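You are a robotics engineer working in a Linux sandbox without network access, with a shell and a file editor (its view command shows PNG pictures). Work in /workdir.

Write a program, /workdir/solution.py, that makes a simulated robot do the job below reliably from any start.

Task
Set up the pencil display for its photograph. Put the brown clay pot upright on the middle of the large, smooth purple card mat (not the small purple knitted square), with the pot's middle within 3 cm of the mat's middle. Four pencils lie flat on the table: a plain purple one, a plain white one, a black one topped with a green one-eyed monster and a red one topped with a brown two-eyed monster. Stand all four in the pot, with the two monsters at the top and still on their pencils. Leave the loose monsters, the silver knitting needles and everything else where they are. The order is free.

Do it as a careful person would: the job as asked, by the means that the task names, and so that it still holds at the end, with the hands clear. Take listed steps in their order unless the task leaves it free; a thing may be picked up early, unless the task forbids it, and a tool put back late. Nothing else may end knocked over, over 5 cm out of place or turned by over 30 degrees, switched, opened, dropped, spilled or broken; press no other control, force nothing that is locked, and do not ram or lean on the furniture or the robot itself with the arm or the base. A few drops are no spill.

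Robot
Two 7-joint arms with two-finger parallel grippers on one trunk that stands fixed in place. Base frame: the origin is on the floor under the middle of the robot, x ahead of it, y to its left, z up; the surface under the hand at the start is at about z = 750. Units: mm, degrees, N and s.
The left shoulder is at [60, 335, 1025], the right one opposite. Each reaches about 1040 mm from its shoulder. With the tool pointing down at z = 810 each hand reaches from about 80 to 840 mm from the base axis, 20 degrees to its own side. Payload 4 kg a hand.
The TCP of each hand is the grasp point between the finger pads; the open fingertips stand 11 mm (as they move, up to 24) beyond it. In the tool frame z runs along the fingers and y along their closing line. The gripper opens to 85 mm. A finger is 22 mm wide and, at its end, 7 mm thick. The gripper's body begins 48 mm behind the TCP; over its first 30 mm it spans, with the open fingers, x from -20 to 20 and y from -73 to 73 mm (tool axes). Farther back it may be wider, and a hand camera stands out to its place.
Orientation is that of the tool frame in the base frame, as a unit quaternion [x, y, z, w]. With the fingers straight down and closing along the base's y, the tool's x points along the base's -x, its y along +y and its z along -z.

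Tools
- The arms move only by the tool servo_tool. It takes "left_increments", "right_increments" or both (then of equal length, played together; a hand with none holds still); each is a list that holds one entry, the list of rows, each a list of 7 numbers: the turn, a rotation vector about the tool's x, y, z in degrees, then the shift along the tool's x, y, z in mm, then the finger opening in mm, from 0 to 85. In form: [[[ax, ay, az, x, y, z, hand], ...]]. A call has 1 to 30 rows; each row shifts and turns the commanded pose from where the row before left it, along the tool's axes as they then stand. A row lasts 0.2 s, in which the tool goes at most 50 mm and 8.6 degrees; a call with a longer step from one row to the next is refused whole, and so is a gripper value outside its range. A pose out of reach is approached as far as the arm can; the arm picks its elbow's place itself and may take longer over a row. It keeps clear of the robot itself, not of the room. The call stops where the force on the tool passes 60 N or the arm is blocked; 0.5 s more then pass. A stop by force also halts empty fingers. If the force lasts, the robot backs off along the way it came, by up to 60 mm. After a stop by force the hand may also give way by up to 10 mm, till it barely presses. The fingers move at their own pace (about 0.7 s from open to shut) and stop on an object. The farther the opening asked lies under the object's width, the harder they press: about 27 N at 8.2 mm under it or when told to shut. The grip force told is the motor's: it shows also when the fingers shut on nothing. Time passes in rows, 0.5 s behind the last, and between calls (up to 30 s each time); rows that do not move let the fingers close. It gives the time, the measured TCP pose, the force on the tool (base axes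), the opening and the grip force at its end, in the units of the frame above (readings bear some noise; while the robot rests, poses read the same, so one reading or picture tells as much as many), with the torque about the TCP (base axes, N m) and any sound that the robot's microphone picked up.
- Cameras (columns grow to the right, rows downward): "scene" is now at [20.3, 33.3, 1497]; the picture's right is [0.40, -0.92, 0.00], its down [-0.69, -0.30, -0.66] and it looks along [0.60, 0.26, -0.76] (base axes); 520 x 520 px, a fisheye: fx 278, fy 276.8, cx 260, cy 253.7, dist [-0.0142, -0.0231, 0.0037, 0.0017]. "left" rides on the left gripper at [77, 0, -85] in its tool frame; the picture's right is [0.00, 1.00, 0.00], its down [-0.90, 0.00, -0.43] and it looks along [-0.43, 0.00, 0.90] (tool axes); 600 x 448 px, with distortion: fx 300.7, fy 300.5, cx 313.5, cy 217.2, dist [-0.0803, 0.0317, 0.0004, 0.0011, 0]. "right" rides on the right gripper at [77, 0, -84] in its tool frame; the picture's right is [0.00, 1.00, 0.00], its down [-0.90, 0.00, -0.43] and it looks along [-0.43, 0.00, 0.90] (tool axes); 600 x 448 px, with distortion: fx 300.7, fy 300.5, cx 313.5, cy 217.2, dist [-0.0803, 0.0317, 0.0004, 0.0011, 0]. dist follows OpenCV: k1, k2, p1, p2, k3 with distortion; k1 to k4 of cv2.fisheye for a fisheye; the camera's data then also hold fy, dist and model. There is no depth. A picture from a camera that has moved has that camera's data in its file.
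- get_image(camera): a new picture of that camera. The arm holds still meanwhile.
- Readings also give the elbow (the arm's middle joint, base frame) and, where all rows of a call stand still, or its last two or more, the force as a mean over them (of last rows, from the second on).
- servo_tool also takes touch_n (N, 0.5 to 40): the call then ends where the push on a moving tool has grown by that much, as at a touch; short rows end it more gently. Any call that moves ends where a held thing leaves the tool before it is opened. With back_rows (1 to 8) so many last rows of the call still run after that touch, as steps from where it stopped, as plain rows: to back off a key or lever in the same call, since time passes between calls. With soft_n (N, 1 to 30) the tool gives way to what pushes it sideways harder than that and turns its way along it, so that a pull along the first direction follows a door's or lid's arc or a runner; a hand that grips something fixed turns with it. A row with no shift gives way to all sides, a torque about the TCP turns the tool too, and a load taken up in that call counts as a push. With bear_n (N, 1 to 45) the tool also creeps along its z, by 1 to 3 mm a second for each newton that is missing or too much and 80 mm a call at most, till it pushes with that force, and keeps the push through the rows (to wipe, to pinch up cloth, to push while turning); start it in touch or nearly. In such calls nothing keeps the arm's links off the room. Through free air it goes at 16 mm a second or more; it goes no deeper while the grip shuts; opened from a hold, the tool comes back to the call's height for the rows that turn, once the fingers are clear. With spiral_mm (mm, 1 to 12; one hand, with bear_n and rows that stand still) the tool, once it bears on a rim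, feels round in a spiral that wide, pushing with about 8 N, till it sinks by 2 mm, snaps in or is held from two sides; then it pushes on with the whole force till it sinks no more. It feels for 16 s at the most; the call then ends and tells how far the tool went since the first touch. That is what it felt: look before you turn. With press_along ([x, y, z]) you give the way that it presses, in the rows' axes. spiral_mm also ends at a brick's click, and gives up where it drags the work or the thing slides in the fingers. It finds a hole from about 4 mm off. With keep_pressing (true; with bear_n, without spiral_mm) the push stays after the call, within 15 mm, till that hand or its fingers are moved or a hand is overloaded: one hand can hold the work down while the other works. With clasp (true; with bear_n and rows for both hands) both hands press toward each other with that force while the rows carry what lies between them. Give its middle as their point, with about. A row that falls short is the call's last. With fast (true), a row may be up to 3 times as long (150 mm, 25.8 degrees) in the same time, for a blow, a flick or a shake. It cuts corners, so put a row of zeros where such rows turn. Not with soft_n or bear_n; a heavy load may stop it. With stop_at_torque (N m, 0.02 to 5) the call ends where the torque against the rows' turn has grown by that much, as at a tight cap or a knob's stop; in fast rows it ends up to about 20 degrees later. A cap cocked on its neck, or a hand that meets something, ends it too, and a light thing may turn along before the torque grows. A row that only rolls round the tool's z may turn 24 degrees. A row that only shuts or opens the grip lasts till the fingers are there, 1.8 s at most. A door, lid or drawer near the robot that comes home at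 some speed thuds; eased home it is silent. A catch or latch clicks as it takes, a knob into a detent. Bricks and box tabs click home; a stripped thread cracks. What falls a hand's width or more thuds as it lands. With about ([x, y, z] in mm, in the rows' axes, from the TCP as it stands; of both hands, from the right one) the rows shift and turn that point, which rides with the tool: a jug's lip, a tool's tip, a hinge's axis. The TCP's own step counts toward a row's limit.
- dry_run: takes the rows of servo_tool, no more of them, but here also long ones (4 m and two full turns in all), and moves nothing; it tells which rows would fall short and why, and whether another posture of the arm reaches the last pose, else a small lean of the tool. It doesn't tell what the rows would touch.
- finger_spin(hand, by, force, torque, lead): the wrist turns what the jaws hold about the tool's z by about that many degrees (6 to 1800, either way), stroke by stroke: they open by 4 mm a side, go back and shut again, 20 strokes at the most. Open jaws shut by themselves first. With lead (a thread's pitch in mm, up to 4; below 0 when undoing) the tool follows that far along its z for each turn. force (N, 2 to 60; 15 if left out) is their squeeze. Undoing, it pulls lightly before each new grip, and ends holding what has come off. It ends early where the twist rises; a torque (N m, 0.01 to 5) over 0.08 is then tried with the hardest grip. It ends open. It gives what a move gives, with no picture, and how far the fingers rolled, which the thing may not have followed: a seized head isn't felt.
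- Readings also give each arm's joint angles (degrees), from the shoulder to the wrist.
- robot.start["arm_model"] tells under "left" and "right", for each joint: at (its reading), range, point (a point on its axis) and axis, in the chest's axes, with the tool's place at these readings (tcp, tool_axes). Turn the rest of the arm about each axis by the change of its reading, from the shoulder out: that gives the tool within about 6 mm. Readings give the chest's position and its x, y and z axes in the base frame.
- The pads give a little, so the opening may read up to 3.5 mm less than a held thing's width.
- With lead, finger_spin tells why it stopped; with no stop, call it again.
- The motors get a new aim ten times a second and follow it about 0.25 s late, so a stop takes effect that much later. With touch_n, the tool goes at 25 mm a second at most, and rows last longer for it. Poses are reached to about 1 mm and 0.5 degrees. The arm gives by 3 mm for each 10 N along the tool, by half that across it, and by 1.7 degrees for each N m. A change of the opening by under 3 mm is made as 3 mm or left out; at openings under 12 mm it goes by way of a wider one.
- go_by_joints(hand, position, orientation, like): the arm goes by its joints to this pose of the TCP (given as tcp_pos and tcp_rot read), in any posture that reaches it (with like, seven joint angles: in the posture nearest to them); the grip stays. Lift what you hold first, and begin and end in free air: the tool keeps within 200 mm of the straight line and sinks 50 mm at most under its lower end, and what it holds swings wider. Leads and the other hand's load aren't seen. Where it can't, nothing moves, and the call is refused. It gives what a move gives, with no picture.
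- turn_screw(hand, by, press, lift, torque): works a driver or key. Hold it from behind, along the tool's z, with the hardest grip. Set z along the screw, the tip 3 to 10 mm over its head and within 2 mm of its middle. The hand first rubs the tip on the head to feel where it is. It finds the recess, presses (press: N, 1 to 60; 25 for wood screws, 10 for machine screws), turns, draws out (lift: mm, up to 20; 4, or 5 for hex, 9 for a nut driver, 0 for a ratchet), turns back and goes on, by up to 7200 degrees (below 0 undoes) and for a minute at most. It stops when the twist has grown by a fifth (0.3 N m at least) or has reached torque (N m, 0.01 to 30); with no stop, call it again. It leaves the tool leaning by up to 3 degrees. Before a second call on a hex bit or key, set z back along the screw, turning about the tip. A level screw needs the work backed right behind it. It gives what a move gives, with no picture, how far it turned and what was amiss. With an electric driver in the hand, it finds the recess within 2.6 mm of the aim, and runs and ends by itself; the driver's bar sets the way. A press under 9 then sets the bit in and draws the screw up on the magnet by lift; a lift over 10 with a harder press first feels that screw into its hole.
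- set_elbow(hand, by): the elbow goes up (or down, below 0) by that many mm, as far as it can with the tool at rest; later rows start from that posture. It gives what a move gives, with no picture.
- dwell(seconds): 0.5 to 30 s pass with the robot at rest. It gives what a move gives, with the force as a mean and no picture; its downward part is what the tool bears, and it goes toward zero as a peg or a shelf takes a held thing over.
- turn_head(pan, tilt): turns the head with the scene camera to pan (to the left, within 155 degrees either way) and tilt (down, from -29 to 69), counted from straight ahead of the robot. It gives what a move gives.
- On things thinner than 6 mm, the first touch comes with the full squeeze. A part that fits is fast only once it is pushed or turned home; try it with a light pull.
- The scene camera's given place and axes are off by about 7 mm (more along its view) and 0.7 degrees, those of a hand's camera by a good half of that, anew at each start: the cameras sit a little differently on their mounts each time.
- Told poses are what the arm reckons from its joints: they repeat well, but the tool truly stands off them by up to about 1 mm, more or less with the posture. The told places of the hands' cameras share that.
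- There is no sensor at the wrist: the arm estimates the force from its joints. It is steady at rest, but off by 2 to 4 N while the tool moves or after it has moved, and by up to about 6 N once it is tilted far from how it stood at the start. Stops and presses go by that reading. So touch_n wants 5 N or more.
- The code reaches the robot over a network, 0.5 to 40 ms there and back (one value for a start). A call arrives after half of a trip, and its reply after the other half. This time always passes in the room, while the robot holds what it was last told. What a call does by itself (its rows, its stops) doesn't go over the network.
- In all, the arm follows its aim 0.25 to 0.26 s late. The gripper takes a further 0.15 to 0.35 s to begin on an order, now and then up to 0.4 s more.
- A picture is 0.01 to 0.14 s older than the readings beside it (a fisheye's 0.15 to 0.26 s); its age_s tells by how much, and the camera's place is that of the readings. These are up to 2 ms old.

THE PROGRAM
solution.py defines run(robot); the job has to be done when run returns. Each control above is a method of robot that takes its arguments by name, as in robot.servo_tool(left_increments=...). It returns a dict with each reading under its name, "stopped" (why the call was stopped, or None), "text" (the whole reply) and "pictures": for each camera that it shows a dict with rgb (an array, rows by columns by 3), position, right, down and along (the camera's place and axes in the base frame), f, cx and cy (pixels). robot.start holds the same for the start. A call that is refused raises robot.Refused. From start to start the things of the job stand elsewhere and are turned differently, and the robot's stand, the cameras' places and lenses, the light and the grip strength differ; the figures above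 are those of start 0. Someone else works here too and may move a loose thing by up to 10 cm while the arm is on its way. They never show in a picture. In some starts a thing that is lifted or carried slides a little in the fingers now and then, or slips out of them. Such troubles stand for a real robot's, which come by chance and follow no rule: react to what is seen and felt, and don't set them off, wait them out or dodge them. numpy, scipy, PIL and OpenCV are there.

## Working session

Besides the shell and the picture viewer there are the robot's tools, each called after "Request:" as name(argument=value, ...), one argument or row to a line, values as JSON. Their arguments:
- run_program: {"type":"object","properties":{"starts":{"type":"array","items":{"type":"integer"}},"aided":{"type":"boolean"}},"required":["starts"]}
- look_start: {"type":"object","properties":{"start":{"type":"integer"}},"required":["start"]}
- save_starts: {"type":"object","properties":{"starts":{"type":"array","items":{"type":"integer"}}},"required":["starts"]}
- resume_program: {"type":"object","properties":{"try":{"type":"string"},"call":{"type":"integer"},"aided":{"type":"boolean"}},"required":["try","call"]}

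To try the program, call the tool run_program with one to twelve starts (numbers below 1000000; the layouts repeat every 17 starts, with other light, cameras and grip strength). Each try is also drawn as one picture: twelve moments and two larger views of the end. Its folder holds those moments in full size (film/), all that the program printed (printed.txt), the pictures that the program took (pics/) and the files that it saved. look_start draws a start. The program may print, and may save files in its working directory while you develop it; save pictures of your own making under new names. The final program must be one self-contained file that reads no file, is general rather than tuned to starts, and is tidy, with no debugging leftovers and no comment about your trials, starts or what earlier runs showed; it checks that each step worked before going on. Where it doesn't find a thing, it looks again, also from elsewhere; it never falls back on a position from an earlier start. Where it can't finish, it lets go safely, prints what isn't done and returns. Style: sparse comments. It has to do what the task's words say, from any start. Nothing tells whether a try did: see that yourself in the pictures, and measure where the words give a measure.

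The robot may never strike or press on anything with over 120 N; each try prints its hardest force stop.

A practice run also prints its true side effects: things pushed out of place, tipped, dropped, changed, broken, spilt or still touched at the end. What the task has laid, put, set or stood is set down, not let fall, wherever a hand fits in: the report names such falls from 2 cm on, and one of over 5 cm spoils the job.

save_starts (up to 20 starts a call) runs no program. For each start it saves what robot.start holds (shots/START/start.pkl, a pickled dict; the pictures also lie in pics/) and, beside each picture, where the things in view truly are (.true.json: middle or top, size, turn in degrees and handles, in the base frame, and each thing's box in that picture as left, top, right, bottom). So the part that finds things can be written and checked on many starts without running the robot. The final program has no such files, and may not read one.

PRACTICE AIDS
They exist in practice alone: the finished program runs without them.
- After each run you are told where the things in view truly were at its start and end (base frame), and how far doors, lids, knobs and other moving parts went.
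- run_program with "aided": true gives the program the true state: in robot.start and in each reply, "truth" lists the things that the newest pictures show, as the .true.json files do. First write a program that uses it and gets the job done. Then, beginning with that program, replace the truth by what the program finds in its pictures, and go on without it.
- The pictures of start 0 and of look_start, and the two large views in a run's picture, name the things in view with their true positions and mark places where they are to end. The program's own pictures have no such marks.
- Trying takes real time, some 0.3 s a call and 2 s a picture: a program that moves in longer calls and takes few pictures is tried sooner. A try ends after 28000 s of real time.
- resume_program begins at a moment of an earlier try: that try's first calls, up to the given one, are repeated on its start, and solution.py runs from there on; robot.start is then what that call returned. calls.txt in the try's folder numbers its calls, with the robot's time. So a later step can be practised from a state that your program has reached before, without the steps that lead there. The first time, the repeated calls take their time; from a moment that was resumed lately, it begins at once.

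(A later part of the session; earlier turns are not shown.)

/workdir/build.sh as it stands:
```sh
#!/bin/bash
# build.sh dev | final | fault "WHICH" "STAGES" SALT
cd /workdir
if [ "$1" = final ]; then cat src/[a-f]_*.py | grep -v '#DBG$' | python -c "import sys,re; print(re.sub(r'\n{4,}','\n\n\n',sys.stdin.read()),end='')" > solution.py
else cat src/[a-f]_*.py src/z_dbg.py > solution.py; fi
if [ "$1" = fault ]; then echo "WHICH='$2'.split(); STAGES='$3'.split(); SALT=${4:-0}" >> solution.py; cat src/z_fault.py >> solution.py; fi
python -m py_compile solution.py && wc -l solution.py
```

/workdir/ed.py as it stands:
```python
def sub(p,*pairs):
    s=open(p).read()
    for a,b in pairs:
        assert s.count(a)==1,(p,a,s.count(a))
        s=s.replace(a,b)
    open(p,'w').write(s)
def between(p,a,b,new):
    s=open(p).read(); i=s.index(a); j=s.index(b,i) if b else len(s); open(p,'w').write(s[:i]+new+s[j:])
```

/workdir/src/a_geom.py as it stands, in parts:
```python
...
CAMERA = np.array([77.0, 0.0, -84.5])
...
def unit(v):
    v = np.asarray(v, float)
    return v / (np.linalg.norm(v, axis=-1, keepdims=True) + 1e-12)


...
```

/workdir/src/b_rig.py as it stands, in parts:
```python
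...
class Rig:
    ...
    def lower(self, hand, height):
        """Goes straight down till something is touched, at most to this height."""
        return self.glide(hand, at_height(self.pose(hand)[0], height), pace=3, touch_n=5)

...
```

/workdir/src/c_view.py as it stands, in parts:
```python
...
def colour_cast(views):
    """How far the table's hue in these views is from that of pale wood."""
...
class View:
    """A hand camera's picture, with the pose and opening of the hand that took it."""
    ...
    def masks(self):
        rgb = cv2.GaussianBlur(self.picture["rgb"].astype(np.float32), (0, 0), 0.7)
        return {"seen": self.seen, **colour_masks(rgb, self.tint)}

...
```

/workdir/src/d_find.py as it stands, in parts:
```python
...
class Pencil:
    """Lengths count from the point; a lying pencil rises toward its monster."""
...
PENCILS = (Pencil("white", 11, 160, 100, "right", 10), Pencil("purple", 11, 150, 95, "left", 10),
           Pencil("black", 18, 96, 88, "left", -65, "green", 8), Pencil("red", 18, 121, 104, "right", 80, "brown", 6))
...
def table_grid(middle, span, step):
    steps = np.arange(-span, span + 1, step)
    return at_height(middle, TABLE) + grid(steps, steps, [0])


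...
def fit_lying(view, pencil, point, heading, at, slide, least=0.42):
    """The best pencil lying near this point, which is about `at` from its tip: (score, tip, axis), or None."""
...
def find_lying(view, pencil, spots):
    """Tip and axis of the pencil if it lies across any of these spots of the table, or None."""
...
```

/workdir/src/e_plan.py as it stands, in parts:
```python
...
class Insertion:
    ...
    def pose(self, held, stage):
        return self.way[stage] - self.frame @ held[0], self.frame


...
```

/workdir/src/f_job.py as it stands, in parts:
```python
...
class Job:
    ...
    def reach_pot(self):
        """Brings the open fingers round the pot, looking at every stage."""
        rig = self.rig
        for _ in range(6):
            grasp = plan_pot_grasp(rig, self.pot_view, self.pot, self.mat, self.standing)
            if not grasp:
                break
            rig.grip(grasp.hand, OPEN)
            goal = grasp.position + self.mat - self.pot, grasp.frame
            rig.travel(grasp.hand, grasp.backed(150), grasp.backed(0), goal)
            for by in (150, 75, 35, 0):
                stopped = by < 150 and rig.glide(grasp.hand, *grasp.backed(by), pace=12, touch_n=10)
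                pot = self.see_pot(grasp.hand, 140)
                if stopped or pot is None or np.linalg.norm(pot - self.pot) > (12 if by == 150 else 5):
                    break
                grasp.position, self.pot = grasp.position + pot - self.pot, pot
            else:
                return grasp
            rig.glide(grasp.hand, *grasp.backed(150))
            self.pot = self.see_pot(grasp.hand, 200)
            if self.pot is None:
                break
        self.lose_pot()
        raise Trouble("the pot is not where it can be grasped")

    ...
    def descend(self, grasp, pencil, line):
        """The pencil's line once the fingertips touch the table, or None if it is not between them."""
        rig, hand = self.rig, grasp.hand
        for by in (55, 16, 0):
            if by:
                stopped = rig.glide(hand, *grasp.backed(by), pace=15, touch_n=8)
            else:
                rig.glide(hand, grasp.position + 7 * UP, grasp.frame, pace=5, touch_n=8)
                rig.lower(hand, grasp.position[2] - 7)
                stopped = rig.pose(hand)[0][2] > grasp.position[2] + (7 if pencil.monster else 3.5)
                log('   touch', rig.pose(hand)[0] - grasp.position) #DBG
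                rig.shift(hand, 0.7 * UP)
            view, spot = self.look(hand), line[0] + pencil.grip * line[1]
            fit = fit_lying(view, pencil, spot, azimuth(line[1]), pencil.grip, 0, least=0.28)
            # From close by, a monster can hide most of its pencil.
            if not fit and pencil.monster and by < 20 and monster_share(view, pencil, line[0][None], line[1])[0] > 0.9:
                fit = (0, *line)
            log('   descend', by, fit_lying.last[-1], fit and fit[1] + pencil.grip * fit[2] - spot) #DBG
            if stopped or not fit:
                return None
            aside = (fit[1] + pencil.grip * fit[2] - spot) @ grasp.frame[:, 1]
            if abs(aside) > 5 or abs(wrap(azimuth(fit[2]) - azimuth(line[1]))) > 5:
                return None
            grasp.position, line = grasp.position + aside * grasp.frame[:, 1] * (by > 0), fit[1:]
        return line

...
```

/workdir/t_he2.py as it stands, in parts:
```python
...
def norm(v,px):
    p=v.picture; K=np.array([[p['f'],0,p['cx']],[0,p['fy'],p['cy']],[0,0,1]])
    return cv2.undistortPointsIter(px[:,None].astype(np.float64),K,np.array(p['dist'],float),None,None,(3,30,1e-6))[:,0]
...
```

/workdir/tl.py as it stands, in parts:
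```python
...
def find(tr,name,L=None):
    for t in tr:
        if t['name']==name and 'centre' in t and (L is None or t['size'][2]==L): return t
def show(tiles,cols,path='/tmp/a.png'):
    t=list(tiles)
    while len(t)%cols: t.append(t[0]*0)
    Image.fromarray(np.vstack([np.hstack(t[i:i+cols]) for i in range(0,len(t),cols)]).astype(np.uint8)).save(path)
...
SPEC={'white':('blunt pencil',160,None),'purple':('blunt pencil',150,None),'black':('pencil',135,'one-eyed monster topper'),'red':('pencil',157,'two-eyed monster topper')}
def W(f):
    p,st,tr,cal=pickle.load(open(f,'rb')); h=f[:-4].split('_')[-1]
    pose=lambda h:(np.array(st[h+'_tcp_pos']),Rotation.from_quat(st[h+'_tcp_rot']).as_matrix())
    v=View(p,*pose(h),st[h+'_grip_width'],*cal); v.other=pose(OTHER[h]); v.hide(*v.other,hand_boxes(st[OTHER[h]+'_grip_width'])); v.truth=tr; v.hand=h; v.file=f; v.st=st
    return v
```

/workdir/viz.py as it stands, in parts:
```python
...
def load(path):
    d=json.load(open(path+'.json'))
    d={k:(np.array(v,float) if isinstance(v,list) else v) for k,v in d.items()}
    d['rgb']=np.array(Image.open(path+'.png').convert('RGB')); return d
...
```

Request:
resume_program(
  try="032_start3005",
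  call=50,
)

```text
start 3005: the program ran to its end; ended at 91 s after 2 calls; force stops 0; side effects: none; picture: runs/034_start3005/film.png
truly, at the start (base frame, mm): clay pot middle [542.0, -69.0, 783.0], turned 137.0 degrees; display mat middle [836.0, 0.0, 751.0], turned -90.0 degrees; blunt pencil middle [520.0, 115.0, 754.0], turned -90.0 degrees; clay pot top [542.0, -69.0, 755.0], turned 137.0 degrees; blunt pencil middle [440.0, -140.0, 754.0], turned -90.0 degrees; pencil middle [413.0, 36.0, 761.0], turned -14.0 degrees; pencil middle [309.0, -25.0, 759.0], turned -92.0 degrees; row counter button middle [560.0, 235.0, 774.0], slid to -0.0 (shut 0.0, open 4.0); row counter middle [570.0, 235.0, 761.0], turned -90.0 degrees; yarn oddment middle [520.0, 300.0, 766.0], turned -90.0 degrees; knitting mill crank middle [590.0, 431.0, 918.0], turned to 0.0 degrees (shut 0.0, open 360.0); yarn oddment middle [580.0, 312.0, 766.0], turned -40.0 degrees; yarn oddment middle [640.0, 300.0, 766.0], turned 10.0 degrees; yarn strand middle [634.0, 145.0, 751.0]; three-eyed monster topper middle [538.0, -211.0, 771.0], turned -76.0 degrees; eyeless monster topper middle [535.0, -309.0, 766.0], turned -98.0 degrees
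truly, at the end (base frame, mm): clay pot middle [836.0, 2.0, 784.0], turned 138.0 degrees; display mat middle [836.0, 0.0, 751.0], turned -90.0 degrees; blunt pencil middle [520.0, 115.0, 754.0], turned -90.0 degrees; clay pot top [836.0, 2.0, 756.0], turned 138.0 degrees; blunt pencil middle [440.0, -140.0, 754.0], turned -90.0 degrees; pencil middle [413.0, 36.0, 761.0], turned -14.0 degrees; pencil middle [309.0, -25.0, 759.0], turned -92.0 degrees; one-eyed monster topper middle [403.0, -26.0, 765.0], turned -14.0 degrees; three-eyed monster topper middle [538.0, -211.0, 771.0], turned -76.0 degrees; yarn strand middle [634.0, 145.0, 751.0]; row counter button middle [560.0, 235.0, 774.0], slid to -0.0 (shut 0.0, open 4.0); eyeless monster topper middle [535.0, -309.0, 766.0], turned -98.0 degrees; row counter middle [570.0, 235.0, 761.0], turned -90.0 degrees; yarn oddment middle [640.0, 300.0, 766.0], turned 10.0 degrees; shaggy monster topper middle [638.0, -235.0, 773.0], turned -110.0 degrees; two-eyed monster topper middle [230.0, -26.0, 763.0], turned -92.0 degrees
truly, parts that move: row counter button slides from 0 (shut) to 4 (open) mm: -0 at the start, -0 to -0 on the way, -0 at the end; knitting mill crank turns from 0 (shut) to 360 (open) degrees: 0 at the start, 0 to 0 on the way, 0 at the end; needle ring turns from 0 (shut) to 360 (open) degrees: 0 at the start, 0 to 0 on the way, 0 at the end
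{'time': 88.2, 'right_grip_width': 30.0, 'right_tcp_pos': [440.3, -120.4, 775.6], 'right_force': [0.1, -0.8, -1.1], 'stopped': "stopped in row 4 (right hand): the force on the tool changed by as much as was asked; the commanded pose now lies on the row's line, as far along as the tool got"}
[440.3, -120.3, 775.7] [0.0, -1.0, -1.1]
[440.4, -119.9, 773.8] [0.6, -1.3, 1.7] stopped in row 3 (right hand): the force on the tool changed by as much as was asked; the commanded pose now lies on the row's line, as far along as the tool got
```

```bash
cd /workdir && cp bak/final_v12.py solution.py && md5sum solution.py
```

```text
d1845feacc864eb5eb7c5c0bd05d598c  solution.py
```

```bash
cd /workdir && python - <<'EOF'
from ed import sub
sub('src/f_job.py',('''                rig.lower(hand, grasp.position[2] - 7)
''','''                rig.lower(hand, grasp.position[2] - 7)
                # The force is only estimated, so a touch above the table is felt for again.
                if 1 < rig.pose(hand)[0][2] - grasp.position[2] < 7:
                    rig.lower(hand, grasp.position[2] - 7)
'''))
EOF
cat runs/032_start3008/pics/062_right.json | head -c 600; echo; python - <<'EOF'
from tl import *
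def P(f):
    j=json.load(open(f[:-3]+'json')); j['rgb']=np.array(Image.open(f).convert('RGB'))
    for k in('position','right','down','along'): j[k]=np.array(j[k],float)
    A=np.array([[0,1,0],unit([-.9,0,-.43]),unit([-.43,0,.9])]); fr=np.array([j['right'],j['down'],j['along']]).T@A
    return j,j['position']-fr@CAMERA,fr
s=sorted(glob.glob('runs/032_start3008/pics/*_right.png')); print(s[:2])
tint=colour_cast([View(*P(f),85) for f in s[:3]]); print(tint*100)
T=[]
for v in (View(*P('runs/032_start3008/pics/062_right.png'),30,tint=tint),W('runs/021_start72/017_reach_pencil_right.pkl')):
    sp=table_grid(v.tcp,220,3); fit_lying.last.clear()
    print(find_lying(v,PENCILS[0],sp),fit_lying.last)
    m=v.masks(); T+= [v.picture['rgb']]+[np.repeat(np.clip(x,0,255)[...,None],3,2) for x in(m['white']*170,(m['pale']-8)*60)]
show([cv2.resize(t.astype(np.uint8),None,fx=.8,fy=.8) for t in T],3)
EOF
```

```text
{"position": [440.2, -44.0, 982.8], "right": [1.0, 0.0012, 0.0008], "down": [0.0007, -0.9012, 0.4336], "along": [0.0013, -0.4336, -0.9012], "f": 300.7, "cx": 313.5, "cy": 217.2, "fy": 300.5, "dist": [-0.0803, 0.0317, 0.0004, 0.0011, 0], "model": "radial", "age_s": 0.047}
['runs/032_start3008/pics/000_right.png', 'runs/032_start3008/pics/005_right.png']
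[-5.9  5.2]
None [(0.13, 0.38, 1.0), (0.15, 0.4, 1.0)]
None [(0.12, 0.44, 0.66), (0.12, 0.43, 0.67)]
```

View /tmp/a.png

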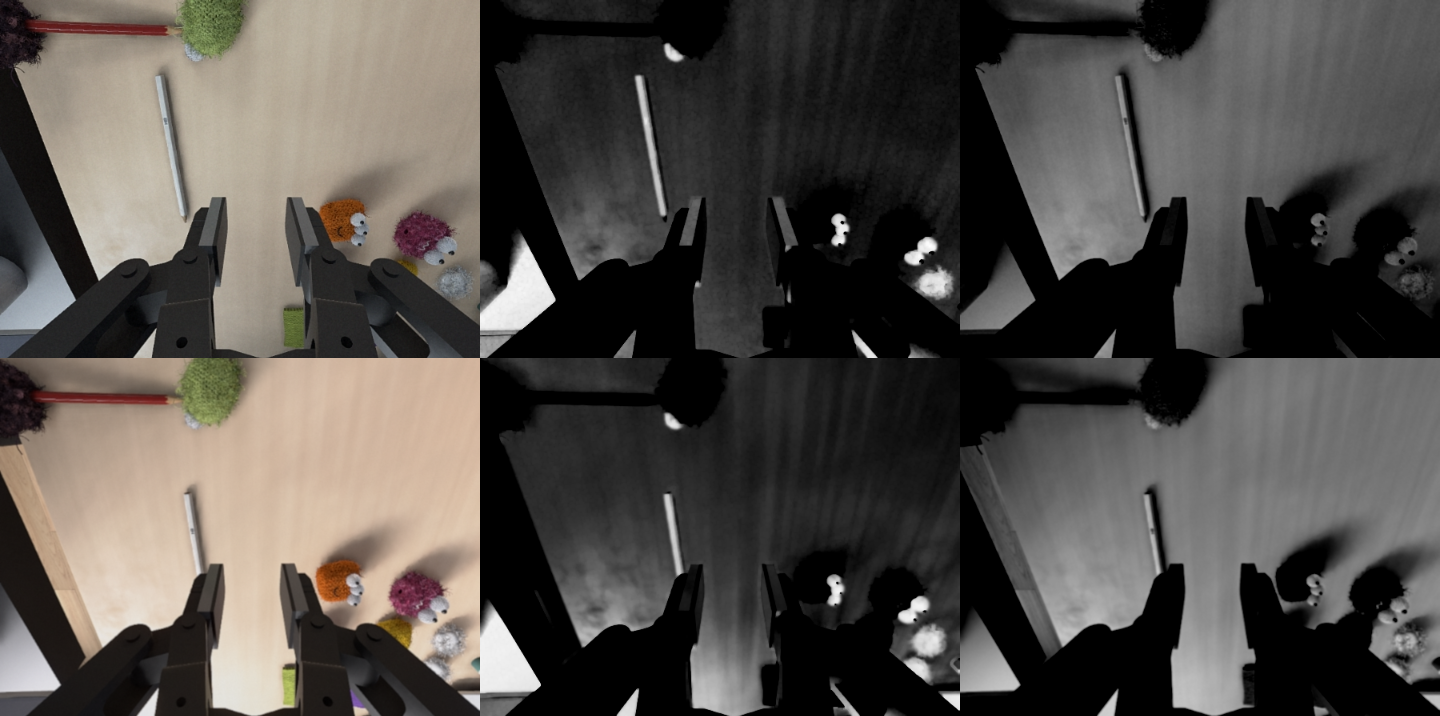

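```bash
cd /workdir && cat > t_pale.py <<'EOF'
from tl import *
from collections import Counter
C=Counter(); p=PENCILS[0]
fs=sorted(sum([glob.glob(f'runs/{r}*/*{k}*.pkl') for r in('01[2-9]','02','03') for k in('reach_pencil','overview')],[]))
fs=[f for f in fs if '016_start0' not in f][int(sys.argv[1])::2]
for f in fs:
    v=W(f); kind=f.split('/')[-1].split('_')[1]
    t=find(v.truth,*SPEC['white'][:2]); c=np.array(t['centre']) if t else None
    state='unlisted' if c is None else 'lying' if c[2]<762 else 'up'
    if state=='up': continue
    spots=table_grid(v.tcp,220,3) if kind=='reach' else table_grid(v.eye+[100,0,0],420,3)
    spots=spots[(spots[:,0]>220)&(spots[:,0]<940)]
    r=[]; m=v.masks(); pale=m['pale'].copy()
    for k in(1,1.6,2.5):
        m['pale']=pale*k; l=find_lying(v,p,spots)
        if l is None: r.append('none'); continue
        if c is None: r.append('false'); continue
        d=l[0]+l[1]*80-c; a=d@l[1]; s=np.linalg.norm((d-a*l[1])[:2])
        r.append('false' if s>15 or abs(a)>80 else 'ok' if abs(a)<8 else 'along')
    C[kind,state,*r]+=1
pickle.dump(C,open(f'/tmp/C{sys.argv[1]}','wb'))
EOF
(OMP_NUM_THREADS=1 python t_pale.py 0 &  OMP_NUM_THREADS=1 python t_pale.py 1; wait); python -c "
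import pickle
C=pickle.load(open('/tmp/C0','rb'))+pickle.load(open('/tmp/C1','rb'))
for k in sorted(C): print(k,C[k])"
```

```text
('overview', 'lying', 'along', 'along', 'along') 1
('overview', 'lying', 'along', 'ok', 'ok') 1
('overview', 'lying', 'none', 'along', 'along') 1
('overview', 'lying', 'none', 'none', 'along') 3
('overview', 'lying', 'none', 'none', 'false') 1
('overview', 'lying', 'none', 'none', 'none') 138
('overview', 'lying', 'none', 'none', 'ok') 27
('overview', 'lying', 'none', 'ok', 'ok') 49
('overview', 'lying', 'ok', 'ok', 'ok') 140
('reach', 'lying', 'along', 'along', 'ok') 1
('reach', 'lying', 'none', 'none', 'none') 8
('reach', 'lying', 'none', 'ok', 'ok') 1
('reach', 'lying', 'ok', 'along', 'along') 2
('reach', 'lying', 'ok', 'along', 'ok') 1
('reach', 'lying', 'ok', 'ok', 'along') 1
('reach', 'lying', 'ok', 'ok', 'ok') 160
```

```bash
cd /workdir && cat > t_pale2.py <<'EOF'
from tl import *
p=PENCILS[0]; R=[]
fs=sorted(sum([glob.glob(f'runs/{r}*/*reach_pencil*.pkl') for r in('01[2-9]','02','03')],[]))
for f in [f for f in fs if '016_start0' not in f][int(sys.argv[1])::2]:
    v=W(f); t=find(v.truth,*SPEC['white'][:2])
    if not t or t['centre'][2]>762: continue
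    c=np.array(t['centre']); spots=table_grid(v.tcp,220,3); m=v.masks(); pale=m['pale'].copy(); r=[]; ax=None; fl=[]
    for k in(1,1.3,1.6):
        m['pale']=pale*k; l=find_lying(v,p,spots)
        r.append(np.nan if l is None else (l[0]+l[1]*80-c)@l[1])
        if l is not None: ax=l[1] if ax is None else ax; fl.append(int(ax@l[1]<0))
    R.append(r)
    if np.nanmax(np.abs(r+[0]))>6.5 or np.isnan(r).sum() in(1,2) or any(fl): print(f[5:],np.array(r),fl)
print(np.nanmean(R,0),np.nanstd(R,0))
EOF
(OMP_NUM_THREADS=1 python t_pale2.py 0 >/tmp/o0 &  OMP_NUM_THREADS=1 python t_pale2.py 1 >/tmp/o1; wait); cat /tmp/o0 /tmp/o1
```

```text
015_start0/017_reach_pencil_right.pkl [ -0.6  -0.6 -10.4] [0, 0, 1]
031_start12/039_reach_pencil_left.pkl [-9.2 -9.3 -8.7] [0, 0, 0]
031_start12/041_reach_pencil_left.pkl [-6.4 -0.  -8.8] [0, 1, 0]
[-0.2  0.  -0. ] [2.  1.8 2.4]
020_start52/015_reach_pencil_right.pkl [0.4 0.4 7.4] [0, 0, 0]
021_start69/015_reach_pencil_right.pkl [-0.4 -0.4  6.6] [0, 0, 0]
021_start72/017_reach_pencil_right.pkl [ nan  nan -2.7] [0]
031_start12/033_reach_pencil_left.pkl [ 0.1 -9.7  0.1] [0, 1, 0]
031_start12/040_reach_pencil_right.pkl [5.2 4.7 7.2] [0, 0, 0]
031_start12/047_reach_pencil_left.pkl [ 0.8  0.6 -9.9] [0, 0, 1]
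[0.1 0.2 0.4] [1.4 1.8 2.2]
```

```bash
cd /workdir && cat > t_pale3.py <<'EOF'
from tl import *
from collections import Counter
C=Counter(); p=PENCILS[0]; R=[]
G=[[]]; Pencil.lying_masks=property(lambda s:[['cool','pale']]+G[0])
fs=sorted(sum([glob.glob(f'runs/{r}*/*{k}*.pkl') for r in('01[2-9]','02','03') for k in('reach_pencil','overview')],[]))
for f in [f for f in fs if '016_start0' not in f][int(sys.argv[1])::2]:
    v=W(f); kind=f.split('/')[-1].split('_')[1]
    t=find(v.truth,*SPEC['white'][:2]); c=np.array(t['centre']) if t else None
    if c is not None and c[2]>762: continue
    spots=table_grid(v.tcp,220,3) if kind=='reach' else table_grid(v.eye+[100,0,0],420,3)
    spots=spots[(spots[:,0]>220)&(spots[:,0]<940)]
    r=[]; e=[]; m=v.masks(); m['g2']=2*m['pale']; m['g3']=3*m['pale']
    for g in([],[['white','g2']],[['white','g3']]):
        G[0]=g; l=find_lying(v,p,spots)
        if l is None: r.append('none'); continue
        if c is None: r.append('false'); continue
        d=l[0]+l[1]*80-c; a=d@l[1]; s=np.linalg.norm((d-a*l[1])[:2]); e.append(a)
        r.append('false' if s>15 or abs(a)>80 else 'ok' if abs(a)<6.5 else 'along')
    C[kind,*r]+=1
    if kind=='reach' and len(e)==3: R.append(e)
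    if kind=='reach' and len(set(r))>1: print(f[5:],r,np.array(e))
print(np.std(R,0))
pickle.dump(C,open(f'/tmp/C{sys.argv[1]}','wb'))
EOF
(OMP_NUM_THREADS=1 python t_pale3.py 0 >/tmp/o0 &  OMP_NUM_THREADS=1 python t_pale3.py 1 >/tmp/o1; wait); cat /tmp/o0 /tmp/o1; python -c "
import pickle
C=pickle.load(open('/tmp/C0','rb'))+pickle.load(open('/tmp/C1','rb'))
for k in sorted(C): print(k,C[k])"
```

```text
021_start70/017_reach_pencil_right.pkl ['ok', 'along', 'along'] [ -1.9 -10.1 -10.1]
[1.5 1.8 1.7]
020_start65/019_reach_pencil_right.pkl ['ok', 'along', 'ok'] [-0.3  6.7 -0.3]
[1.9 1.8 1.6]
('overview', 'along', 'along', 'along') 6
('overview', 'along', 'ok', 'ok') 2
('overview', 'none', 'along', 'along') 1
('overview', 'none', 'along', 'ok') 1
('overview', 'none', 'none', 'along') 1
('overview', 'none', 'none', 'none') 206
('overview', 'none', 'none', 'ok') 3
('overview', 'none', 'ok', 'along') 1
('overview', 'none', 'ok', 'ok') 6
('overview', 'ok', 'ok', 'ok') 134
('reach', 'along', 'along', 'along') 1
('reach', 'none', 'none', 'none') 9
('reach', 'ok', 'along', 'along') 1
('reach', 'ok', 'along', 'ok') 1
('reach', 'ok', 'ok', 'ok') 162
```

```bash
cd /workdir && mkdir -p bak/v13 && cp src/*.py bak/v13/ && ./build.sh final && python lint.py && cp solution.py bak/final_v13.py && md5sum solution.py && diff bak/final_v12.py solution.py
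```

```text
1307 solution.py
unused def run
log 0 DBG 0 long 0
784bc16ec9c8ec0928b264751a989d88  solution.py
1123a1124,1126
>                 # The force is only estimated, so a touch above the table is felt for again.
>                 if 1 < rig.pose(hand)[0][2] - grasp.position[2] < 7:
>                     rig.lower(hand, grasp.position[2] - 7)
```

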